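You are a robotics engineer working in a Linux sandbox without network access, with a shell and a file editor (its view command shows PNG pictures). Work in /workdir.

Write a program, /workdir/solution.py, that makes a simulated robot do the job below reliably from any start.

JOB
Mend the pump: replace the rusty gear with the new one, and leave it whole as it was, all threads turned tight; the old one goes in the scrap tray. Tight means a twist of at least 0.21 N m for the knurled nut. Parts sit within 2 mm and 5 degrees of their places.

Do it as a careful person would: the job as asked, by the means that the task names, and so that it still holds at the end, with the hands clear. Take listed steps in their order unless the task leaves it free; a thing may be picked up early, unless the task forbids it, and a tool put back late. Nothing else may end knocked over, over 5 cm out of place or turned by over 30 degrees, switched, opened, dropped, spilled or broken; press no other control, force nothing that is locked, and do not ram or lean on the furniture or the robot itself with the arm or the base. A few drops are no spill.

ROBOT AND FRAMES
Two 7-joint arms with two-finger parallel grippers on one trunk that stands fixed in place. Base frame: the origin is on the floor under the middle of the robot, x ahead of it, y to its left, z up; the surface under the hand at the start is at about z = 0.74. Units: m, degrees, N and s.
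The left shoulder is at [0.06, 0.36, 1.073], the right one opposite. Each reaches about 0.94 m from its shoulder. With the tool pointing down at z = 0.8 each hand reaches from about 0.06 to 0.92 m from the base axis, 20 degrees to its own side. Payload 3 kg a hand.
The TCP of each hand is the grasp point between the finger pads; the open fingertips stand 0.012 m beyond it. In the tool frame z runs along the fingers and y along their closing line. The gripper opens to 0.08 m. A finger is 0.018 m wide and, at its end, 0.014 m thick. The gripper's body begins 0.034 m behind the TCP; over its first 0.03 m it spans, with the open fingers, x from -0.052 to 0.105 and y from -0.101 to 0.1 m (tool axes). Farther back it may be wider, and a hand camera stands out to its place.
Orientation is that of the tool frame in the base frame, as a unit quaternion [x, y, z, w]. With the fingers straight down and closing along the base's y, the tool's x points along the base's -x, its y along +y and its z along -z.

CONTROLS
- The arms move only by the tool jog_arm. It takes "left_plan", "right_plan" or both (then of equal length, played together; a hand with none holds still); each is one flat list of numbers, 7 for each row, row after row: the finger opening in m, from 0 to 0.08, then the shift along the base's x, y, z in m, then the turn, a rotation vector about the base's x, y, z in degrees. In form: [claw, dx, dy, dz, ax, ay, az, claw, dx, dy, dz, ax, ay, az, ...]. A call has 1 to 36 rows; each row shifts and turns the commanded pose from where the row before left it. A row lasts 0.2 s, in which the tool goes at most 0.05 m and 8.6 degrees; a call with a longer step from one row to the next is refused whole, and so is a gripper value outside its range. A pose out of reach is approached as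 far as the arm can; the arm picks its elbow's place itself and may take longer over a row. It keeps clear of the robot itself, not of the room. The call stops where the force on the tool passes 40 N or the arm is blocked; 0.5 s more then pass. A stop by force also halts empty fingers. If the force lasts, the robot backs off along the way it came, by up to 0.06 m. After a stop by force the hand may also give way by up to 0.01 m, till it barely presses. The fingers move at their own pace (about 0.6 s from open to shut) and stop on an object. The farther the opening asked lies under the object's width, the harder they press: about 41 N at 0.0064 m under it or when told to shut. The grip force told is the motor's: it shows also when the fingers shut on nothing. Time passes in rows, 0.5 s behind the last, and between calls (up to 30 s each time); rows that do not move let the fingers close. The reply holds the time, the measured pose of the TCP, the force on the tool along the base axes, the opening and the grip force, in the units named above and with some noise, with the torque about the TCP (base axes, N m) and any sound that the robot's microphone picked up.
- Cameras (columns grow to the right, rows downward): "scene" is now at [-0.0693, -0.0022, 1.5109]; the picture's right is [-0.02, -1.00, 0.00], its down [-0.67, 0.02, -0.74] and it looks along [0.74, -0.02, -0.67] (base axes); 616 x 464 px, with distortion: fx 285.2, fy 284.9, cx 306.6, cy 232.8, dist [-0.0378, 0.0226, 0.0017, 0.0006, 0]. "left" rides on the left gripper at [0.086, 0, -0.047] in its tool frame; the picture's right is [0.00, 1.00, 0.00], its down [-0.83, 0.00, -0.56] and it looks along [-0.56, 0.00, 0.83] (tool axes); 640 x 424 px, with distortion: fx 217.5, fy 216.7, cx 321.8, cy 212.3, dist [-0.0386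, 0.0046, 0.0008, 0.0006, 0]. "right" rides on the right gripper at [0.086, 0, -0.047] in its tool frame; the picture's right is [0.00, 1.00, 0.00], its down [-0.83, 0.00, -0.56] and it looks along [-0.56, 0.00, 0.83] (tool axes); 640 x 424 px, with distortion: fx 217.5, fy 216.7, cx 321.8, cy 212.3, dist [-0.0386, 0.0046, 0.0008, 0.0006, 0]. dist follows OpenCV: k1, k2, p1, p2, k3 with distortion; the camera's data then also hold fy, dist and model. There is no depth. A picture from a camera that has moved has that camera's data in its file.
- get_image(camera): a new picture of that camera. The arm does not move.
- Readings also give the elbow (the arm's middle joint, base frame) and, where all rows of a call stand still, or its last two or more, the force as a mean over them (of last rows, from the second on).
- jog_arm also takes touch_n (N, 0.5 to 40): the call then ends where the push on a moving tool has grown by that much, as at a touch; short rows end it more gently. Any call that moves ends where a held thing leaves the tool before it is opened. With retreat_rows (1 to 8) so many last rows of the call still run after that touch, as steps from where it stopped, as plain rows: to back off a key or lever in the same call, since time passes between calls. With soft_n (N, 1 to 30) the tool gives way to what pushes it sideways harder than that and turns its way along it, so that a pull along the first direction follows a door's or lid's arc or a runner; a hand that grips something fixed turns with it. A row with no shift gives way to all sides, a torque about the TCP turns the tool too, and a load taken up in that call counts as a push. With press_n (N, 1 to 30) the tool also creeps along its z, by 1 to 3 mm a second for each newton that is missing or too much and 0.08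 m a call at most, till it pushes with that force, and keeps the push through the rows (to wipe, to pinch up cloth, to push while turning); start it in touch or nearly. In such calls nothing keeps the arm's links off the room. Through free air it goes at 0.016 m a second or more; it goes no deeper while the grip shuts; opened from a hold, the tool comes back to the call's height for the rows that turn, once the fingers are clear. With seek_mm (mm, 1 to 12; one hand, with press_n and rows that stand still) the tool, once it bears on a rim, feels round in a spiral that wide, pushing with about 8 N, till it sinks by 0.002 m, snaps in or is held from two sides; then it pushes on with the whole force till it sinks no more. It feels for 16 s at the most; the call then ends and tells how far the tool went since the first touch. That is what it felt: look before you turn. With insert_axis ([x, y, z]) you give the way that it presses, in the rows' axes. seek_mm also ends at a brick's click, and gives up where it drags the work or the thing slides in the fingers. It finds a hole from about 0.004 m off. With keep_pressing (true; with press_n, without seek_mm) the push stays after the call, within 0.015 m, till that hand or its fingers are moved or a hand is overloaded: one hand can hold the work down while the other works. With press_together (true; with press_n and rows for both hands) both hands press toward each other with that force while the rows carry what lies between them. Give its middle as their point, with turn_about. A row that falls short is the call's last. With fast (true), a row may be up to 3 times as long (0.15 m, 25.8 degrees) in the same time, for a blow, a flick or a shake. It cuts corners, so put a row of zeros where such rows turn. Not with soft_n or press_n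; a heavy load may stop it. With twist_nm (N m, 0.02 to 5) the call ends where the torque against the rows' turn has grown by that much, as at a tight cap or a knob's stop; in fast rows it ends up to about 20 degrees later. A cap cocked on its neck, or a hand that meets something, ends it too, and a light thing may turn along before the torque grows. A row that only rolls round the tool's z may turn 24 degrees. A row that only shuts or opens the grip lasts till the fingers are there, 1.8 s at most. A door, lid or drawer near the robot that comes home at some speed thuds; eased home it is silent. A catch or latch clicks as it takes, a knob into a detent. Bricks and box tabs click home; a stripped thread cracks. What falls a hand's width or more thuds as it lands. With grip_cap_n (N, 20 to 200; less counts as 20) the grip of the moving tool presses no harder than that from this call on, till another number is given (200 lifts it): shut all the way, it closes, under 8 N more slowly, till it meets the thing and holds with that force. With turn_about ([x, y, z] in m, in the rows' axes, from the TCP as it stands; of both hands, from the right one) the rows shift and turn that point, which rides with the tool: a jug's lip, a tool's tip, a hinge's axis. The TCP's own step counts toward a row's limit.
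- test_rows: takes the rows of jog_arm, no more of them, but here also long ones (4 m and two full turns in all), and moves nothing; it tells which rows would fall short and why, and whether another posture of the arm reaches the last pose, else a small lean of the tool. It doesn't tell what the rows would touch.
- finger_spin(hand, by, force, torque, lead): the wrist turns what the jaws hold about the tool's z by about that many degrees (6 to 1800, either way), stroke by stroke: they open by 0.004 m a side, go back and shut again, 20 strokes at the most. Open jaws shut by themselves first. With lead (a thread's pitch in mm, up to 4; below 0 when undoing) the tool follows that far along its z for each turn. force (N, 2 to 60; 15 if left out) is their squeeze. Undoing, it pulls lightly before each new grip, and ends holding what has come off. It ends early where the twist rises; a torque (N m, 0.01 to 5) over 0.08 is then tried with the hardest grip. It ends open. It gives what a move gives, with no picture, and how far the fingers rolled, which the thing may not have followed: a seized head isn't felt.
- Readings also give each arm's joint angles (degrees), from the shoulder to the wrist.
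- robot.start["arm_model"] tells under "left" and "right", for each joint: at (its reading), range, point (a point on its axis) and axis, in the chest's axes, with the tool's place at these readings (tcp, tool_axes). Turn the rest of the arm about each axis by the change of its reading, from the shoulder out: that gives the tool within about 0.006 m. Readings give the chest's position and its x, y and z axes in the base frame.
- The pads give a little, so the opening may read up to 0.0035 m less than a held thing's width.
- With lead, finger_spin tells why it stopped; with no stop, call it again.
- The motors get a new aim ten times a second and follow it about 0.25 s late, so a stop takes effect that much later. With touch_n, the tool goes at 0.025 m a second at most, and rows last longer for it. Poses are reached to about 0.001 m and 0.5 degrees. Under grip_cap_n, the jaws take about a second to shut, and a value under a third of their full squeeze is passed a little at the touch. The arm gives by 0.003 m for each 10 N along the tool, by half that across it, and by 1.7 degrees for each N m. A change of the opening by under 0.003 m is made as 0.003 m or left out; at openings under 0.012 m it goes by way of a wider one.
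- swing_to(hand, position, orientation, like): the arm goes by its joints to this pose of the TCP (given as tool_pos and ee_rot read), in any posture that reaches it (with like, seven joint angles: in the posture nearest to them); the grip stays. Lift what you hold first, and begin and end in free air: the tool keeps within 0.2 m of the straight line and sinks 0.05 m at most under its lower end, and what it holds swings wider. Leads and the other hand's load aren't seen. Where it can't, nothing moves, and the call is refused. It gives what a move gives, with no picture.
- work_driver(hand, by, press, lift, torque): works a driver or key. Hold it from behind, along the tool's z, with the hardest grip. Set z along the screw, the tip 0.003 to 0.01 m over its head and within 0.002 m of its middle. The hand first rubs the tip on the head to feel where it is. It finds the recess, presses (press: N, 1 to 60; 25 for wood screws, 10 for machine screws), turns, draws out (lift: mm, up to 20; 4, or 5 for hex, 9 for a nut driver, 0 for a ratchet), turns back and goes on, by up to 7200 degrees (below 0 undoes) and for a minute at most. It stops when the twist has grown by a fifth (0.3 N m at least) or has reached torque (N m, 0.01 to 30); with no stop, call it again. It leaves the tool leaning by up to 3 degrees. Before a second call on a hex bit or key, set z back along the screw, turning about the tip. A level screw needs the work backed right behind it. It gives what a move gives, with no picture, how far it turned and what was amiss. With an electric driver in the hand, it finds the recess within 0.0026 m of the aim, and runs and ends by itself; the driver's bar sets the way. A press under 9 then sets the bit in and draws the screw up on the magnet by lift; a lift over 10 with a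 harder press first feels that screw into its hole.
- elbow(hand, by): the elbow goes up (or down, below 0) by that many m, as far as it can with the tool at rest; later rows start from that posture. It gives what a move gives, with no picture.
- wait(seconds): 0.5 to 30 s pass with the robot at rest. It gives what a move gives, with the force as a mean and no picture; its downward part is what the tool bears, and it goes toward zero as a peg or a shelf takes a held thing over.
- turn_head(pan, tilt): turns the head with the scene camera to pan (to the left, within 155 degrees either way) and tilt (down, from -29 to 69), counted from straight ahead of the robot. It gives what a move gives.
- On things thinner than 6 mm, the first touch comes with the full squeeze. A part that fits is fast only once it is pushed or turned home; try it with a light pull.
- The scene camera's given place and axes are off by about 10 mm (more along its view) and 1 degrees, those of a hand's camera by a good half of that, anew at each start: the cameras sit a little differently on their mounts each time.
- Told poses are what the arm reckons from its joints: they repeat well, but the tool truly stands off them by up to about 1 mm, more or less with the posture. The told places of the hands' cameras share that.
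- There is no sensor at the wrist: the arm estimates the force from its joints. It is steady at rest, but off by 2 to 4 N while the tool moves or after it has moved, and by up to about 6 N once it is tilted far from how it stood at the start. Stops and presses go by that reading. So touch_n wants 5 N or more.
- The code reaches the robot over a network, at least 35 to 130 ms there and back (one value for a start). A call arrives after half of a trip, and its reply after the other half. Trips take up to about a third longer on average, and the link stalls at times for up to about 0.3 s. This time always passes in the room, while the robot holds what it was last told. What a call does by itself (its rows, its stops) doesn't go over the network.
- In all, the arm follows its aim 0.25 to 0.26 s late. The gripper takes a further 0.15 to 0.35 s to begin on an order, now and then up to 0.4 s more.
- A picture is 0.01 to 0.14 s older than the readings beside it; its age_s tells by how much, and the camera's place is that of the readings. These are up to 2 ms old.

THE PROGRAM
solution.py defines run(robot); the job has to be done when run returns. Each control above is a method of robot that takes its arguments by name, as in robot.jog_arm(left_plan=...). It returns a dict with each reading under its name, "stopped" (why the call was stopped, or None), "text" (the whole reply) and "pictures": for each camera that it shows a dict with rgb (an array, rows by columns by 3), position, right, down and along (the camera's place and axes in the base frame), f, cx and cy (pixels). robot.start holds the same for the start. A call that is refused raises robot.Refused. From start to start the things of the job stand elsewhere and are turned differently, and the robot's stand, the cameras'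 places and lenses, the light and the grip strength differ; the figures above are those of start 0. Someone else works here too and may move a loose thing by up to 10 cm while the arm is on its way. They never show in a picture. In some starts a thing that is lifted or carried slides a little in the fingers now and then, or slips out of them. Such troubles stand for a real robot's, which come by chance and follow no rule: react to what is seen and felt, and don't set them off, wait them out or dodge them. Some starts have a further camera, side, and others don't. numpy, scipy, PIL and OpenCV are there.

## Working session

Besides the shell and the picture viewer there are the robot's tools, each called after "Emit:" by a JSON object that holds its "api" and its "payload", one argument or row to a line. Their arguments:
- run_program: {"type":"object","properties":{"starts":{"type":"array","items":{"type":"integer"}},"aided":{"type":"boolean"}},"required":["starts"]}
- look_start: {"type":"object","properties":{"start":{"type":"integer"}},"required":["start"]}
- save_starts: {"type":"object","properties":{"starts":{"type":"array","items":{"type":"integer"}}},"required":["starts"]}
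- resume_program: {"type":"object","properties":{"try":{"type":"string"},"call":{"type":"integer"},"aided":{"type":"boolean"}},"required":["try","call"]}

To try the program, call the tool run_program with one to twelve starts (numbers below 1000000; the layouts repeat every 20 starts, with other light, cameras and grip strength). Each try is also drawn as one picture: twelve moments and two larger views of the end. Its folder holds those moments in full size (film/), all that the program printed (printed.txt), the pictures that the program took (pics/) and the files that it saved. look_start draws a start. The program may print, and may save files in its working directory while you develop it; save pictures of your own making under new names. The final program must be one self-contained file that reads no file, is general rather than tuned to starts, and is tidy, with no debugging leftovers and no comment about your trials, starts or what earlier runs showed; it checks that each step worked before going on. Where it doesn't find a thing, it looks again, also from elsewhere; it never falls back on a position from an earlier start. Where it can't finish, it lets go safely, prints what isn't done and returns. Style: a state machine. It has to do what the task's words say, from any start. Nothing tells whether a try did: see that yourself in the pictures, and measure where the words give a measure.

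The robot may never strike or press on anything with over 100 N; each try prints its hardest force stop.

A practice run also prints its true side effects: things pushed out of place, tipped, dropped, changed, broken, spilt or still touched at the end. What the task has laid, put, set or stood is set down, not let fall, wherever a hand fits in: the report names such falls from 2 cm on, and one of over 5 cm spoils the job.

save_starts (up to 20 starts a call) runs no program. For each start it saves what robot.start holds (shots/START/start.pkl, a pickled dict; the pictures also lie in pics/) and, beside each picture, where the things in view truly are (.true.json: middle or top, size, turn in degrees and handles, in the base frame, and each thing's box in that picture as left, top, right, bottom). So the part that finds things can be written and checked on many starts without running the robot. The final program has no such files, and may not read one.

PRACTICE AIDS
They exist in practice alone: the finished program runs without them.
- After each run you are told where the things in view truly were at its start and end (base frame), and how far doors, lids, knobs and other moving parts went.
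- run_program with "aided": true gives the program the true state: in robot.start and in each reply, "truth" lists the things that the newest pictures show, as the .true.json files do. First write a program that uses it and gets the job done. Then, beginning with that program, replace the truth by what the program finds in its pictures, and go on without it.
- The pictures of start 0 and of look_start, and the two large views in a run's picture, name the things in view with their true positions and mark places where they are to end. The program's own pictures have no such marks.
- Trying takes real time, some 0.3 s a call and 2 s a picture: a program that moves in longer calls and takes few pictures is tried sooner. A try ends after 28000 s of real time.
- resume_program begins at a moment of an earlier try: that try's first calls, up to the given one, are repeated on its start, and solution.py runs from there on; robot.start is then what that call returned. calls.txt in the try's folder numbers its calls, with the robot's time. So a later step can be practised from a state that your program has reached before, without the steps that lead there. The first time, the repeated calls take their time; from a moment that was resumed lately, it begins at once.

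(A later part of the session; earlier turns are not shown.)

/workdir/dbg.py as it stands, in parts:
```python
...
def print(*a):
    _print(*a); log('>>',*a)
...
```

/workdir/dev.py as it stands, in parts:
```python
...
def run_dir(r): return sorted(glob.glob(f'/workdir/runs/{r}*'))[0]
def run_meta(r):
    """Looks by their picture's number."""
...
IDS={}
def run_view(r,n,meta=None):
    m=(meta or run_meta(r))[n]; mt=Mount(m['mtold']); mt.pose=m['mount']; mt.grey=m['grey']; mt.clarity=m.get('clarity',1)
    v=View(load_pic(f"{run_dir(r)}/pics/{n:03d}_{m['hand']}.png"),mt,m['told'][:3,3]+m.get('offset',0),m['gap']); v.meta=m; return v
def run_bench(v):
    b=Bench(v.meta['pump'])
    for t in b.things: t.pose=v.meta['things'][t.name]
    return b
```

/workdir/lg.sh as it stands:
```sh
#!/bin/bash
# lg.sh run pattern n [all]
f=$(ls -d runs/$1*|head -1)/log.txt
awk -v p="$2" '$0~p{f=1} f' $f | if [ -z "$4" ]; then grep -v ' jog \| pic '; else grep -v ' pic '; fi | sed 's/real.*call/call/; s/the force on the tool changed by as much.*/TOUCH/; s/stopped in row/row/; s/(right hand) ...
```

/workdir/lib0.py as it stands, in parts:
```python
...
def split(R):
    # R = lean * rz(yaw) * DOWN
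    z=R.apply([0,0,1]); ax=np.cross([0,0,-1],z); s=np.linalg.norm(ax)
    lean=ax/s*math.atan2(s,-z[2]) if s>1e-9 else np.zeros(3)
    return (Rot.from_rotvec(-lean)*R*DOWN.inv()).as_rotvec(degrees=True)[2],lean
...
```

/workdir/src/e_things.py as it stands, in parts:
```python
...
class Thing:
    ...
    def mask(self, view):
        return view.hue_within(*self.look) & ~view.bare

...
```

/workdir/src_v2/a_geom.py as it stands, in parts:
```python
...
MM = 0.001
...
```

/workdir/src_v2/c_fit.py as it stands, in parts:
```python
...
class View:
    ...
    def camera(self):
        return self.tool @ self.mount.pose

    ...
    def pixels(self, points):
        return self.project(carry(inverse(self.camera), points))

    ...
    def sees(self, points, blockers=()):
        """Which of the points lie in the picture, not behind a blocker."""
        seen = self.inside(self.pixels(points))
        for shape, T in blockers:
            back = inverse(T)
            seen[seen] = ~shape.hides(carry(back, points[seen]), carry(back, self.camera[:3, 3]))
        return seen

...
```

```bash
cd /workdir; sed -n 250,500p src/i_job.py; cat dev.py; cat t_id.py
```

```text
            part.pose = part.upright_on_stud()
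        tool = part.pose @ grasp.tool
        hand.go(raised_to(tool, hand.aim[2, 3]))
        if not hand.move(tool, step=0.004, touch_n=8) and distance(hand.pose, tool) > 2.5 * MM:
            self.blocked.append(tool)
            raise Trouble(f"the fingers met something on the way to the {part.name}")
        self.blocked = []
        hand.go(tool)
        hand.settle()
        self.close_on_part()
        if part in self.bench.nuts and part.on_pump:
            return State.SCREW if self.goal is Goal.SEAT and not part.jammed else State.UNSCREW
        miss = (inverse(hand.pose) @ tool)[:3, 3]
        hand.load, hand.grip = part, shift(x=miss[0], z=miss[2]) @ inverse(grasp.tool)
        return State.LIFT

    def close_on_part(self):
        self.hand.set_fingers(self.grasp_used.width - 0.5 * MM, 0.0)
        if not -4.5 * MM < self.hand.gap - self.grasp_used.width < 2.5 * MM:
            raise Trouble(f"the fingers shut to {self.hand.gap / MM:.1f} mm on the {self.part.name}")

    def check_hold(self):
        if self.hand.gap < self.grasp_used.width - 6 * MM:
            raise Trouble(f"the {self.part.name} slipped out of the fingers")

    def lift(self):
        self.misses = 0
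        self.hand.go(self.above(self.hand.aim), step=0.008)
        self.check_hold()
        return State.CARRY

    def tool_at_goal(self):
        """The tool pose in which the load gets to its goal, a little aside after a miss."""
        hand = self.hand
        self.target = self.landing(hand, hand.aim, hand.grip, self.bench.obstacles(self.part))
        if self.target is None:
            raise Trouble(f"the {self.part.name} cannot be put in {self.goal.value} as it is held")
        x, y, spin = NUDGES[self.misses]
        tool = self.target @ turn(z=spin * (self.part is self.bench.new)) @ inverse(hand.grip)
        return level_with(tool @ shift(x * MM, y * MM), tool[2, 3])

    def carry(self):
        bench = self.bench
        over_rim = shift(z=0.026 if self.goal is Goal.TRAY else 0)
        self.travel(self.above(over_rim @ self.above(self.tool_at_goal())))
        self.check_hold()
        view, shows = self.look_at_load()
        if not shows:
            raise Trouble(f"the {self.part.name} does not show in the fingers")
        if self.goal is Goal.SEAT and self.part is bench.new:
            bench.read_teeth(view, [(GEAR, bench.new.pose)])
        if self.goal is Goal.TRAY and not bench.confirm(bench.tray, view):
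            raise Trouble("the tray is no longer where it was")
        return State.LOWER

    def lower(self):
        """Lowers the load till it touches, and looks whether it is then where it should be."""
        hand, part = self.hand, self.part
        tool = self.tool_at_goal()
        self.travel(self.above(tool))
        if self.goal is Goal.SEAT:
            hand.settle()
        hand.move(shift(z=-2 * MM) @ tool, step=0.002, touch_n=6)
        if self.goal is Goal.SEAT and part not in self.bench.nuts:
            while (hand.pose - tool)[2, 3] > 1.5 * MM and hand.seek():
                self.check_hold()
        self.check_hold()
        grip = hand.grip
        self.look_at_load()
        miss = (part.pose - self.target)[:3, 3]
        if self.goal is not Goal.SEAT:
            return State.RELEASE if miss[2] < 4 * MM else self.try_again(3)
        if distance(grip, hand.grip) > 5 * MM or norm(miss[:2]) > 3.5 * MM or miss[2] > 4 * MM:
            return self.try_again(len(NUDGES))
        if part in self.bench.nuts:
            part.pose = self.target
            return State.SCREW
        return State.RELEASE

    def try_again(self, tries):
        """Lifts a load that has not got to its place, for another try."""
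        self.misses += 1
        if self.misses == tries:
            raise Trouble(f"the {self.part.name} does not get to {self.goal.value}")
        print(f"The {self.part.name} has not got to {self.goal.value}; trying again.")
        self.hand.go(self.above(self.hand.aim), step=0.008)
        return State.CARRY

    def release(self):
        hand = self.hand
        hand.let_go(self.grasp_used.opening)
        self.giving_up_load = False
        hand.go(self.above(hand.aim, gap=OPEN), step=0.015)
        hand.claw = OPEN
        return State.LOCATE

    # The nuts

    def nut_grip(self, yaw):
        """The tool pose on the nut's head at a yaw."""
        return stance(self.part.pose[:3, 3] + self.grasp_used.tool[2, 3] * UP, yaw)

    def stroke_ends(self):
        """The least and the greatest yaw at which the fingers have room to open round the nut."""
        hand, obstacles = self.hand, self.bench.obstacles(self.part)
        head = self.part.seat[:3, 3] + self.grasp_used.tool[2, 3] * UP
        yaws = [yaw for yaw in hand.yaws(head, 5)
                if obstacles.leave_room(hand.parts(stance(head, yaw), self.grasp_used.opening))]
        if len(yaws) < 20:
            raise Trouble(f"there is no room to turn the {self.part.name}")
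        return yaws[0], yaws[-1]

    def wind(self, yaw, swing, **stops):
        """Turns the gripped nut round its stud till the tool has a yaw, going along with the thread.

        Returns whether it got there without a stop.
        """
        hand, nut = self.hand, self.part
        start, stud = hand.yaw_of(hand.aim), shift(*nut.seat[:3, 3])

        def screwed(pose, by):
            rise = max(by / 360 * PITCH, min((nut.seat - nut.pose)[2, 3], 0))
            return stud @ shift(z=rise) @ turn(z=by) @ inverse(stud) @ pose

        shares = [*eased(abs(yaw - start) / swing), 1]
        free = hand.follow([screwed(hand.aim, share * (yaw - start)) for share in shares], **stops)
        nut.pose = screwed(nut.pose, hand.yaw_of(hand.aim) - start)
        return free

    def regrip(self, yaw):
        """Takes the nut anew at a yaw; the open fingers go back above the drive shaft."""
        hand, over = self.hand, shift(z=14 * MM)
        hand.let_go(self.grasp_used.opening)
        hand.go(over @ self.nut_grip(hand.yaw_of(hand.aim)), over @ self.nut_grip(yaw), self.nut_grip(yaw),
                step=0.015, swing=22)
        hand.settle()
        self.close_on_part()

    def comes_off(self):
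        """Pulls lightly at the gripped nut."""
        hand = self.hand
        start = hand.aim
        hand.move(shift(z=7 * MM) @ start, step=0.0015, touch_n=8)
        if hand.pose[2, 3] > start[2, 3] + 3.5 * MM:
            return True
        hand.move(start)
        return False

    def unscrew(self):
        hand, nut = self.hand, self.part
        least, greatest = self.stroke_ends()
        nut.tight = False
        for _ in range(14):
            if not self.wind(greatest, swing=22):
                raise Trouble(f"the {nut.name} does not turn")
            if (nut.pose - nut.entry)[2, 3] > -1.5 * PITCH and self.comes_off():
                hand.load, hand.grip = nut, inverse(self.grasp_used.tool)
                nut.jammed = False
                return State.LIFT
            nut.pose = shift(z=min((nut.entry - nut.pose)[2, 3], 0)) @ nut.pose
            self.regrip(least)
        raise Trouble(f"the {nut.name} does not come off")

    def screw(self):
        """Runs the nut down, slowly over the first and the last turns, till it is snug."""
        nut = self.part
        least, greatest = self.stroke_ends()
        nut.pose, early_stops = nut.upright_on_stud(), 0
        for _ in range(14):
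            if self.hand.load is None and (nut.pose - nut.seat)[2, 3] > 1.7 * PITCH:
                stopped = not self.wind(least, swing=22, twist_nm=FIRM)
            else:
                stopped = not self.wind(least, swing=7, twist_nm=SNUG)
            if self.hand.load is not None and self.comes_off():
                return self.try_again(len(NUDGES))
            self.regrip(greatest)
            if stopped and (nut.pose - nut.seat)[2, 3] < 1.5 * PITCH:
                return State.TIGHTEN
            early_stops += stopped
            if early_stops > 3:
                break
        nut.jammed = True
        raise Trouble(f"the {nut.name} does not run down")

    def tighten(self):
        """Turns the nut firmly against its seat, till twice running it hardly gives from a new grip."""
        greatest, held = self.stroke_ends()[1], 0
        for _ in range(8):
            self.wind(greatest - 60, swing=2, twist_nm=FIRM)
            self.regrip(greatest)
            held = 0 if self.wind(greatest - 20, swing=2, twist_nm=SNUG) else held + 1
            if held == 2:
                self.part.tight = True
                return State.RELEASE
            self.regrip(greatest)
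        raise Trouble(f"the {self.part.name} does not get tight")

    # When things go wrong, and at the end

    def recover(self):
        hand, bench = self.hand, self.bench
        self.seen.clear()
        hand.aim = hand.pose
        if hand.load is not None:
            self.part.pose = hand.pose @ hand.grip
            if hand.gap < self.grasp_used.width - 6 * MM:
                hand.load, below = None, bench.levels_at(self.part.middle, self.part)[0]
                self.part.pose = level_with(self.part.pose, min(below[2], self.part.pose[2, 3]))
            elif self.giving_up_load or self.troubles >= MOST_TROUBLES:
                return State.PUT_DOWN
            else:
                points = bench.parking(self.part, [hand, self.hands[0]]) + bench.parking(self.part, [hand])
                self.points = [point for point in points if norm((point - self.part.middle)[:2]) > 0.04]
                self.giving_up_load, self.goal = True, Goal.TABLE
                self.tilt = min(self.part.rests, key=lambda tilt: abs(tilt - tilt_of(self.part.pose)))
                return State.LIFT
        if self.troubles >= MOST_TROUBLES:
            return State.CLEAR
        if not self.surveyed:
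            return State.FIND_PUMP
        return State.RELEASE if hand.claw < OPEN else State.CHOOSE

    def put_down(self):
        """Sets the load on a free spot by touch alone, or where it is if the hand cannot leave."""
        hand = self.hand
        try:
            for point in self.bench.parking(self.part, [hand])[:1]:
                self.travel(self.above(shift(*at_height(point - self.part.middle, 0)) @ hand.aim))
        except Trouble as trouble:
            print(f"Trouble in PUT_DOWN: {trouble}")
        hand.move(placed(hand.aim, at_height(hand.aim[:3, 3], self.bench.table.z)), step=0.003, touch_n=6)
        self.part.pose = hand.pose @ hand.grip
        return State.RELEASE

    def clear(self):
        if self.hand.claw == 0:
            self.hand.set_fingers(self.grasp_used.opening)
        self.take_over(None)
        return State.END


def run(robot):
    Job(robot).run()
# development helpers (not part of the solution)
import json,glob,pickle,os,sys,time
_ns={}
for _f in sorted(glob.glob('/workdir/src/*.py')):
    exec(compile(open(_f).read(),_f,'exec'),globals())
class _S:
    def support(self):
        """For each point, 0 to 1: whether an edge has its crest there."""
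        slope = self.profile(np.array([-2.0, -0.7, 0.0, 0.7, 2.0]))
        crest = slope[:, 1:4].max(1)
        share = crest / np.maximum(slope.max(1), 1e-6)
        return crest * crest / (crest * crest + 1) * share ** 2

Trace.support=_S.support
def load_pic(png):
    d=json.load(open(png[:-4]+'.json')); d['rgb']=cv2.imread(png)[:,:,::-1].copy(); return d
def tool_of(r,h):
    T=shift(*r[h+'_tool_pos']); T[:3,:3]=Rotation.from_quat(r[h+'_ee_rot']).as_matrix(); return T
def start_of(n): return pickle.load(open(f'/workdir/shots/{n}/start.pkl','rb'))
def told(n,h):
    s=start_of(n); return inverse(tool_of(s,h))@camera_pose(s['pictures'][h])
def overlay(view,items,scale=3,pad=25,crop=True,rot=True):
    im=cv2.resize(np.clip(view.rgb[:,:,::-1],0,255).astype(np.uint8),None,fx=scale,fy=scale,interpolation=cv2.INTER_CUBIC)
    allp=[]
    for shape,pose,*bl in items:
        t=Trace(view,shape,pose,bl[0] if bl else ()); s=t.support()
        for p,v in zip(t.pixels,s):
            q=((p+0.5)*scale-0.5)
            cv2.circle(im,(int(round(q[0]*8)),int(round(q[1]*8))),8,(0,int(255*min(1,2*v)),255 if v<0.5 else 0) if v<0.5 else (255,0,255),-1,cv2.LINE_AA,3)
        allp.append(t.pixels)
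    allp=np.concatenate(allp) if allp else np.zeros((0,2))
    if crop and len(allp):
        a=np.maximum(allp.min(0)-pad,0).astype(int)*scale;b=(allp.max(0)+pad).astype(int)*scale
        im=im[a[1]:b[1],a[0]:b[0]]
    return cv2.rotate(im,cv2.ROTATE_180) if rot else im
def run_dir(r): return sorted(glob.glob(f'/workdir/runs/{r}*'))[0]
def run_meta(r):
    """Looks by their picture's number."""
    m=pickle.load(open(run_dir(r)+'/meta.pkl','rb'))
    if True:
        nums=sorted(int(os.path.basename(f).split('_')[0]) for f in glob.glob(run_dir(r)+'/pics/*.png'))
        nums=[n for n in nums if n>2]
        ids=m.pop('identify',[]); to=dict(zip(sorted(m),nums))
        IDS[r]=[(a,[to[n] for n in ns],p,o) for a,ns,p,o in ids]
        m=dict(zip(nums,[m[k] for k in sorted(m)]))
    return m
IDS={}
def run_view(r,n,meta=None):
    m=(meta or run_meta(r))[n]; mt=Mount(m['mtold']); mt.pose=m['mount']; mt.grey=m['grey']; mt.clarity=m.get('clarity',1)
    v=View(load_pic(f"{run_dir(r)}/pics/{n:03d}_{m['hand']}.png"),mt,m['told'][:3,3]+m.get('offset',0),m['gap']); v.meta=m; return v
def run_bench(v):
    b=Bench(v.meta['pump'])
    for t in b.things: t.pose=v.meta['things'][t.name]
    return b
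# t_id.py run thing n1,n2,.. [x,y,z mm]
from dev import *
np.set_printoptions(precision=1,suppress=True,linewidth=190)
r=sys.argv[1]; M=run_meta(r); ims=[]
for arg in sys.argv[3:]:
    ns,_,pt=arg.partition('@'); ns=[int(n) for n in ns.split(',')]
    V=[run_view(r,n,M) for n in ns]; b=run_bench(V[-1]); th=[t for t in b.things if sys.argv[2] in t.name][0]
    if pt: pt=np.array([float(x) for x in pt.split(',')])*MM
    else:
        c=[x for x in IDS[r] if x[1]==ns]; pt=c[0][2] if c else b.leads(th,V)[0]
    t=time.time(); pose,l=b.identify(th,V,pt); print(ns,pt*1e3,round(l,2),pose is not None and (carry(pose,th.shape.middle)*1e3,round(tilt_of(pose),1)),round(time.time()-t,1),'s')
    for v in V[:2]:
        c=v.pixels(pt[None])[0]; im=overlay(v,[(th.shape,pose,[*v.hand,*b.solids(th)])] if pose is not None else [],scale=2,crop=False,rot=False)
        x0=int(np.clip(c[0]*2-320,0,640)); y0=int(np.clip(c[1]*2-240,0,848-480)); ims.append(cv2.rotate(im[y0:y0+480,x0:x0+640],cv2.ROTATE_180))
ims=[cv2.resize(i,(480,360),interpolation=cv2.INTER_AREA) for i in ims]
while len(ims)%4 and len(ims)>2: ims.append(0*ims[0])
cv2.imwrite('/tmp/v.png',np.vstack([np.hstack(ims[i:i+4]) for i in range(0,len(ims),4)]))
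```

```bash
cd /workdir; ls runs | tail -12; ./lg.sh 031_start36 'DROP rusty' 60
```

```text
030_start34
030_start36
030_start37
030_start38
031_start32
031_start36
031_start40
031_start41
031_start42
031_start46
031_start49
031_start55
 589.6 DROP rusty gear (631.9,-106.1,856.6) tilt 1.3 yaw -83.2
 593.5 >> Trouble in CARRY: dropped for a test
 593.5 == RECOVER rusty gear TRAY call 248
 593.5 == RELEASE rusty gear TRAY call 248
 595.8 == LOCATE rusty gear TRAY call 250
 601.3 anchor [-0.1 0.4 0.3]
 608.0 anchor [-0.2 -0.4 -0.1]
 608.0 identify rusty gear 0.09 near [638.7 -69.6 821.2] (639.3,-117.4,811.6) tilt 77.7 yaw 137.6 0.09@78 0.09@102 0.04@90 45.5s | truth-est [ -8.5 -32.4 -16.2] tilt 89 yaw -8.0 
 608.0 leads rusty gear [818.1 480.5] [694.1 476.5] [750.1 480.5] [890.1 92.5] 0.2s
 648.1 leads rusty gear [810.1 472.5] [846.1 472.5] [950.1 476.5] 0.2s
 659.8 leads rusty gear [486.1 464.5] [582.1 460.5] [1046.1 -475.5] [1030.1 -531.5] 0.2s
 671.1 leads rusty gear [1062.1 -571.5] [1010.1 -519.5] [ 702.1 -191.5] [882.1 484.5] [738.1 484.5] [554.1 484.5] 0.2s
 682.8 leads rusty gear [778.1 484.5] 0.2s
 695.4 leads rusty gear [670.1 428.5] [386.1 280.5] 0.2s
 707.0 leads rusty gear [786.1 440.5] [710.1 428.5] 0.2s
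 718.1 unwind right (388.8,-560.3,1060.3) yaw -0.0 lean [ 0.3 -0. ] [-9.6, -29.8, -20.5, 148.1, -11.2, 60.6, -22.0] None
 728.1 leads rusty gear 0.3s
 739.0 leads rusty gear [ 578.1 -267.5] 0.2s
 739.0 >> Trouble in LOCATE: the rusty gear is not to be found
 739.0 == RECOVER rusty gear TRAY call 288
 739.0 == CHOOSE rusty gear TRAY call 288
 739.0 == LOCATE rusty gear TRAY call 288
 743.9 anchor [ 0. -0. 0.5]
 752.0 anchor [0.3 0. 0.2]
 752.0 identify rusty gear 0.15 near [638.7 -69.6 821.2] (646.7,-104.9,832.9) tilt 126.1 yaw -60.5 0.15@126 0.12@55 0.11@126 39.7s | truth-est [ 3.8 -30.1 -15.6] tilt 89 yaw -8.0 
 752.0 leads rusty gear [1074.1 -583.5] [1018.1 -503.5] [566.1 476.5] [478.1 480.5] [1014.1 476.5] 0.2s
 803.5 leads rusty gear [874.1 476.5] [814.1 472.5] [958.1 476.5] 0.2s
 813.6 leads rusty gear [586.1 456.5] [494.1 464.5] [1078.1 -595.5] [1026.1 -543.5] [866.1 120.5] 0.2s
 824.8 leads rusty gear [1070.1 -567.5] [ 710.1 -167.5] [1006.1 -491.5] [1162.1 224.5] [1166.1 176.5] 0.2s
 836.3 leads rusty gear [770.1 484.5] [598.1 484.5] 0.2s
 848.9 leads rusty gear [670.1 428.5] [386.1 284.5] 0.2s
 861.5 leads rusty gear [766.1 428.5] 0.2s
 872.8 unwind right (389.1,-560.7,1059.8) yaw 0.2 lean [ 0.2 -0.2] [-9.5, -29.9, -20.7, 148.3, -11.4, 60.3, -22.1] None
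 883.8 leads rusty gear 0.2s
 894.5 leads rusty gear [ 578.1 -267.5] 0.2s
 894.5 >> Trouble in LOCATE: the rusty gear is not to be found
 894.5 == RECOVER rusty gear TRAY call 330
 894.5 == CHOOSE rusty gear TRAY call 330
 894.5 == LOCATE rusty gear TRAY call 330
 899.4 anchor [-0.4 0.2 -0.3]
 907.4 anchor [ 0.3 -0.3 0.3]
 907.4 identify rusty gear 0.10 near [638.7 -69.6 821.2] (650.9,-85.5,830.7) tilt 125.6 yaw -22.9 0.10@126 0.07@77 0.07@113 39.1s | truth-est [ 3.3 -37.5 -13.6] tilt 89 yaw -8.0 
 907.4 leads rusty gear [1074.1 -587.5] [1018.1 -507.5] [570.1 476.5] [458.1 480.5] [1022.1 476.5] 0.2s
 958.9 leads rusty gear [822.1 472.5] [870.1 472.5] [950.1 472.5] 0.2s
 969.1 leads rusty gear [578.1 460.5] [486.1 464.5] [1074.1 -595.5] [1022.1 -547.5] [862.1 120.5] 0.2s
 980.3 leads rusty gear [1074.1 -555.5] [ 710.1 -167.5] [1006.1 -487.5] [1166.1 180.5] [1158.1 224.5] 0.2s
 991.9 leads rusty gear [614.1 484.5] [778.1 484.5] [694.1 480.5] 0.2s
1004.5 leads rusty gear [386.1 284.5] 0.2s
1017.0 leads rusty gear [802.1 424.5] 0.2s
1028.3 unwind right (389.7,-560.2,1060.8) yaw 0.1 lean [-0.2 -0.2] [-9.8, -29.8, -20.1, 148.3, -11.5, 60.3, -21.9] None
1038.2 leads rusty gear 0.2s
1049.0 leads rusty gear 0.2s
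1049.0 >> Trouble in LOCATE: the rusty gear is not to be found
1049.0 == RECOVER rusty gear TRAY call 371
1049.0 == CHOOSE rusty gear TRAY call 371
1049.0 == LOCATE rusty gear TRAY call 371
1053.9 anchor [-0.4 0.2 -0.3]
1061.9 anchor [ 0.1 -0.1 -0.1]
1061.9 identify rusty gear 0.12 near [638.7 -69.6 821.2] (650.7,-83.7,831.0) tilt 125.6 yaw -22.1 0.12@126 0.09@91 0.07@56 38.7s | truth-est [ 3.5 -39.3 -13.9] tilt 89 yaw -8.0 
1061.9 leads rusty gear [1078.1 -583.5] [1018.1 480.5] [1018.1 -503.5] [482.1 476.5] [570.1 476.5] 0.2s
```

```bash
cd /workdir; ./lg.sh 031_start55 'DROP rusty' 70; cat runs/031_start55/printed.txt | head -40
```

```text
 547.3 DROP rusty gear (651.6,67.6,844.8) tilt 30.0 yaw 3.8
 553.8 >> Trouble in CARRY: dropped for a test
 553.8 == RECOVER rusty gear TRAY call 238
 553.8 == RELEASE rusty gear TRAY call 238
 555.9 == LOCATE rusty gear TRAY call 240
 565.1 anchor [ 0.1 -0. -0.2]
 565.1 identify rusty gear 0.00 near [647.2 81.5 762.6] 0.00@91 0.00@90 0.00@90 31.3s 
 565.1 leads rusty gear [557.7 501.5] [817.7 497.5] [881.7 497.5] [677.7 493.5] [497.7 497.5] [941.7 493.5] 0.2s
 604.8 leads rusty gear [797.7 505.5] [629.7 505.5] [417.7 505.5] [545.7 505.5] [733.7 501.5] [681.7 501.5] 0.2s
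 624.6 leads rusty gear [505.7 513.5] [453.7 517.5] [553.7 513.5] [1101.7 -458.5] [1041.7 -430.5] [645.7 381.5] 0.2s
 635.8 leads rusty gear [669.7 529.5] [793.7 529.5] [433.7 529.5] [469.7 529.5] [1149.7 249.5] 0.2s
 655.4 leads rusty gear 0.2s
 672.1 leads rusty gear [461.7 489.5] [965.7 493.5] [1065.7 -546.5] [625.7 481.5] [1085.7 -478.5] [ 997.7 -526.5] 0.3s
 682.6 leads rusty gear [613.7 485.5] [681.7 485.5] [745.7 477.5] [773.7 477.5] [645.7 377.5] [689.7 377.5] 0.2s
 698.0 leads rusty gear [1089.7 -430.5] [1021.7 -366.5] 0.2s
 707.8 leads rusty gear 0.2s
 707.8 >> Trouble in LOCATE: the rusty gear is not to be found
 707.8 == RECOVER rusty gear TRAY call 281
 707.8 == CHOOSE rusty gear TRAY call 281
 707.8 == LOCATE rusty gear TRAY call 281
 718.3 identify rusty gear 0.00 near [647.2 81.5 762.6] (601.9,85.8,778.8) tilt 127.6 yaw 145.5 0.00@91 0.00@91 0.00@90 27.8s | truth-est [ 58.9 114.6 2. ] tilt 43 yaw -5.0 
 718.3 leads rusty gear [ 313.7 -342.5] 0.2s
 757.9 leads rusty gear [945.7 517.5] [1001.7 517.5] [525.7 513.5] [1089.7 -474.5] [633.7 509.5] [929.7 197.5] 0.2s
 776.0 leads rusty gear [869.7 509.5] [465.7 517.5] [497.7 517.5] [765.7 501.5] [817.7 505.5] [1077.7 -538.5] 0.2s
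 787.6 leads rusty gear [1073.7 -482.5] [1001.7 -430.5] [1149.7 265.5] [753.7 537.5] [561.7 541.5] [673.7 537.5] 0.2s
 806.5 leads rusty gear 0.2s
 823.1 leads rusty gear [633.7 477.5] [1065.7 -546.5] [969.7 493.5] [461.7 493.5] [1085.7 -474.5] [561.7 481.5] 0.2s
 833.4 leads rusty gear [777.7 477.5] [609.7 481.5] [713.7 477.5] [649.7 377.5] [725.7 369.5] [1025.7 -522.5] 0.2s
 849.6 leads rusty gear [1025.7 -366.5] [1089.7 -426.5] 0.2s
 859.3 leads rusty gear 0.2s
 859.3 >> Trouble in LOCATE: the rusty gear is not to be found
 859.3 == RECOVER rusty gear TRAY call 322
 859.3 == CHOOSE rusty gear TRAY call 322
 859.3 == LOCATE rusty gear TRAY call 322
 869.8 identify rusty gear 0.00 near [647.2 81.5 762.6] 0.00@92 0.00@91 0.00@90 24.6s 
 869.8 leads rusty gear [ 313.7 -342.5] 0.2s
 907.0 leads rusty gear [993.7 517.5] [629.7 509.5] [525.7 513.5] [581.7 509.5] [1013.7 -442.5] [469.7 509.5] 0.2s
 926.1 leads rusty gear [493.7 513.5] [765.7 501.5] [833.7 505.5] [873.7 497.5] [1041.7 -434.5] [741.7 365.5] 0.2s
 937.7 leads rusty gear [1077.7 -470.5] [1001.7 -430.5] [1145.7 265.5] [769.7 537.5] [1197.7 285.5] [573.7 541.5] 0.2s
 956.7 leads rusty gear [809.7 541.5] 0.2s
 977.7 leads rusty gear [629.7 477.5] [965.7 489.5] [1065.7 -546.5] [1073.7 -522.5] [1085.7 -478.5] [469.7 489.5] 0.2s
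1003.4 leads rusty gear [781.7 477.5] [613.7 485.5] [689.7 481.5] [737.7 477.5] [657.7 381.5] [729.7 369.5] 0.2s
1018.7 leads rusty gear [1025.7 -366.5] [1089.7 -422.5] 0.2s
1028.4 leads rusty gear 0.2s
1028.4 >> Trouble in LOCATE: the rusty gear is not to be found
1028.4 == RECOVER rusty gear TRAY call 367
1028.4 == CHOOSE rusty gear TRAY call 367
1028.4 == LOCATE rusty gear TRAY call 367
1038.8 identify rusty gear 0.00 near [647.2 81.5 762.6] 0.00@91 0.00@90 0.00@90 22.7s 
1038.8 leads rusty gear [ 309.7 -346.5] 0.2s
1073.3 leads rusty gear [973.7 517.5] [545.7 513.5] [1085.7 -490.5] [633.7 509.5] [485.7 509.5] [1013.7 -442.5] 0.2s
1092.4 leads rusty gear [469.7 513.5] [853.7 505.5] [773.7 505.5] [1077.7 -542.5] [1041.7 -434.5] [1021.7 -506.5] 0.2s
1103.9 leads rusty gear [1081.7 -466.5] [1009.7 -406.5] [1149.7 265.5] [1013.7 533.5] [753.7 537.5] [565.7 541.5] 0.2s
1124.7 unwind left (390.3,559.6,1059.2) yaw 0.1 lean [0.2 0. ] [1.8, -32.5, -30.8, 147.9, -18.3, 61.9, -16.0] None
1130.7 leads rusty gear 0.2s
1151.7 leads rusty gear [461.7 489.5] [961.7 493.5] [1069.7 -542.5] [625.7 477.5] [1085.7 -474.5] [1029.7 489.5] 0.2s
1178.3 leads rusty gear [781.7 477.5] [605.7 493.5] [725.7 481.5] [665.7 485.5] [649.7 381.5] [725.7 373.5] 0.2s
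1188.6 unwind right (389.7,-560.0,1060.2) yaw 0.2 lean [-0.1 -0. ] [-9.5, -29.8, -20.5, 148.2, -11.7, 60.5, -21.8] None
1198.7 leads rusty gear [1089.7 -434.5] [1021.7 -370.5] 0.2s
1208.5 leads rusty gear 0.2s
1208.5 >> Trouble in LOCATE: the rusty gear is not to be found
1208.5 == RECOVER rusty gear TRAY call 415
1208.5 == CHOOSE rusty gear TRAY call 415
1208.5 == LOCATE rusty gear TRAY call 415
1219.0 identify rusty gear 0.00 near [647.2 81.5 762.6] 0.00@92 0.00@91 0.00@90 30.0s 
1219.0 leads rusty gear [ 309.7 -346.5] 0.2s
1260.5 leads rusty gear [529.7 513.5] [941.7 517.5] [1005.7 517.5] [1089.7 -474.5] [637.7 509.5] [597.7 509.5] 0.2s
1278.6 leads rusty gear [465.7 517.5] [501.7 513.5] [757.7 505.5] [849.7 505.5] [1101.7 -462.5] [1029.7 -466.5] 0.2s
1290.2 leads rusty gear [1073.7 -482.5] [1009.7 -402.5] [ 997.7 -438.5] [1149.7 265.5] [577.7 541.5] [717.7 537.5] 0.2s
1310.9 unwind left (390.2,559.9,1059.7) yaw 0.0 lean [ 0. -0.] [1.9, -32.4, -30.8, 147.7, -18.2, 62.1, -16.2] None
The right hand takes the shaft-side nut to the table.
The right hand takes the far nut to the table.
The right hand takes the cover to the table.
Trouble in CARRY: dropped for a test
The right hand takes the wear plate to the table.
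Trouble in CARRY: dropped for a test
The right hand takes the rusty gear to the tray.
Trouble in CARRY: dropped for a test
Trouble in LOCATE: the rusty gear is not to be found
Trouble in LOCATE: the rusty gear is not to be found
Trouble in LOCATE: the rusty gear is not to be found
Trouble in LOCATE: the rusty gear is not to be found
Trouble in LOCATE: the rusty gear is not to be found
Trouble in LOCATE: the rusty gear is not to be found
Trouble in LOCATE: the rusty gear is not to be found
Trouble in LOCATE: the rusty gear is not to be found
Trouble in LOCATE: the rusty gear is not to be found
Not done: not in place, or not tight: rusty gear, new gear, wear plate, cover, far nut, shaft-side nut
```

```bash
cd /workdir; cat > t_show.py <<'E'
# t_show.py run after_call count
from dev import *
r=sys.argv[1]; M=run_meta(r); th=sys.argv[2]
ids=[x for x in IDS[r] if th in x[0]]
for x in ids: print(x[0],x[1],np.round(x[2]*1e3))
E
python3 t_show.py 031_start36 rusty | head -5; python3 t_show.py 031_start55 rusty | head -6; ls runs/031_start36/pics | wc -l
```

```text
rusty gear [265, 267] [ 630. -119.  786.]
rusty gear [294, 296] [639. -70. 821.]
rusty gear [335, 337] [639. -70. 821.]
rusty gear [380, 382] [639. -70. 821.]
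rusty gear [424, 426] [639. -70. 821.]
rusty gear [251, 253] [630. -70. 786.]
rusty gear [282, 284] [647.  82. 763.]
rusty gear [327, 329] [647.  82. 763.]
rusty gear [371, 373] [647.  82. 763.]
rusty gear [419, 421] [647.  82. 763.]
rusty gear [470, 472] [647.  82. 763.]
456
```

```bash
cd /workdir; cat > t_pics.py <<'E'
from dev import *
ims=[]
for a in sys.argv[1:]:
    r,ns=a.split(':')
    for n in ns.split(','):
        f=glob.glob(run_dir(r)+f'/pics/{int(n):03d}_*.png')[0]; ims.append(cv2.rotate(cv2.imread(f),cv2.ROTATE_180))
while len(ims)%2: ims.append(0*ims[0])
cv2.imwrite('/tmp/v.png',np.vstack([np.hstack(ims[i:i+2]) for i in range(0,len(ims),2)]))
E
python3 t_pics.py 031_start36:294,296 031_start55:282,284
```

```text
(no output)
```

View /tmp/v.png

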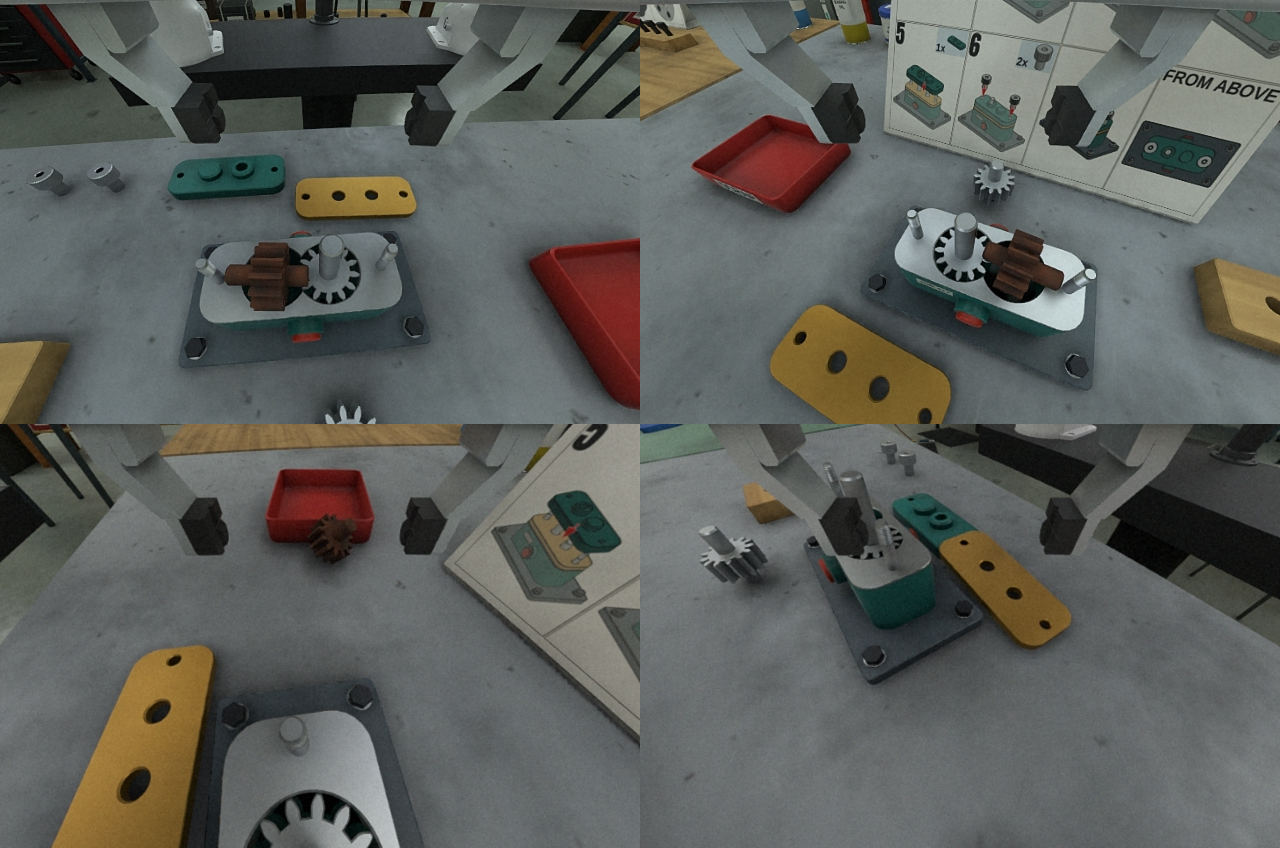

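```bash
cd /workdir; cat > t_mask.py <<'E'
from dev import *
r=sys.argv[1]; M=run_meta(r); pt=np.array([float(x) for x in sys.argv[3].split(',')])*MM; a,bb=[int(x) for x in sys.argv[4].split('-')]
ims=[]
for n in sorted(M):
    if not a<=n<=bb: continue
    v=run_view(r,n,M); b=run_bench(v); th=[t for t in b.things if sys.argv[2] in t.name][0]
    if not v.sees(pt[None],v.hand)[0]: continue
    c=v.pixels(pt[None])[0].astype(int); 
    im=np.clip(v.rgb[:,:,::-1]*1.5,0,255).astype(np.uint8); m=im.copy(); m[th.mask(v)]=(0,255,0)
    h=(v.raw_hue-v.mount.grey)[c[1]-3:c[1]+4,c[0]-3:c[0]+4].mean((0,1))
    print(n,c,h.round(2),v.rgb[c[1],c[0]],round(norm(v.camera[:3,3]-pt),2))
    def cr(i): return cv2.resize(np.pad(i,((50,50),(50,50),(0,0)))[c[1]:c[1]+100,c[0]:c[0]+100],None,fx=1.5,fy=1.5)
    ims.append(np.vstack([cr(im),cr(m)]))
cv2.imwrite('/tmp/v.png',np.hstack(ims[:10]))
E
python3 t_mask.py 031_start55 rusty 682,196,764 282-325
```

```text
282 [306 310] [ 0.48 -0.28] [40. 25. 18.] 0.24
292 [ 75 269] [ 0.43 -0.27] [26. 14. 12.] 0.48
297 [426 268] [ 0.43 -0.25] [46. 30. 23.] 0.34
300 [136 193] [ 0.43 -0.25] [72. 50. 39.] 0.3
303 [448 115] [ 0.47 -0.28] [52. 32. 24.] 0.23
305 [186 156] [ 0.4  -0.23] [57. 41. 31.] 0.25
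311 [ 10 316] [ 0.46 -0.25] [60. 39. 31.] 0.72
313 [102 351] [ 0.44 -0.22] [41. 25. 15.] 0.71
318 [218 277] [ 0.46 -0.27] [38. 24. 19.] 0.35
320 [565  63] [ 0.46 -0.24] [56. 34. 25.] 0.28
322 [402 236] [ 0.46 -0.25] [31. 15. 10.] 0.28
325 [167 127] [ 0.45 -0.25] [40. 25. 18.] 0.25
```

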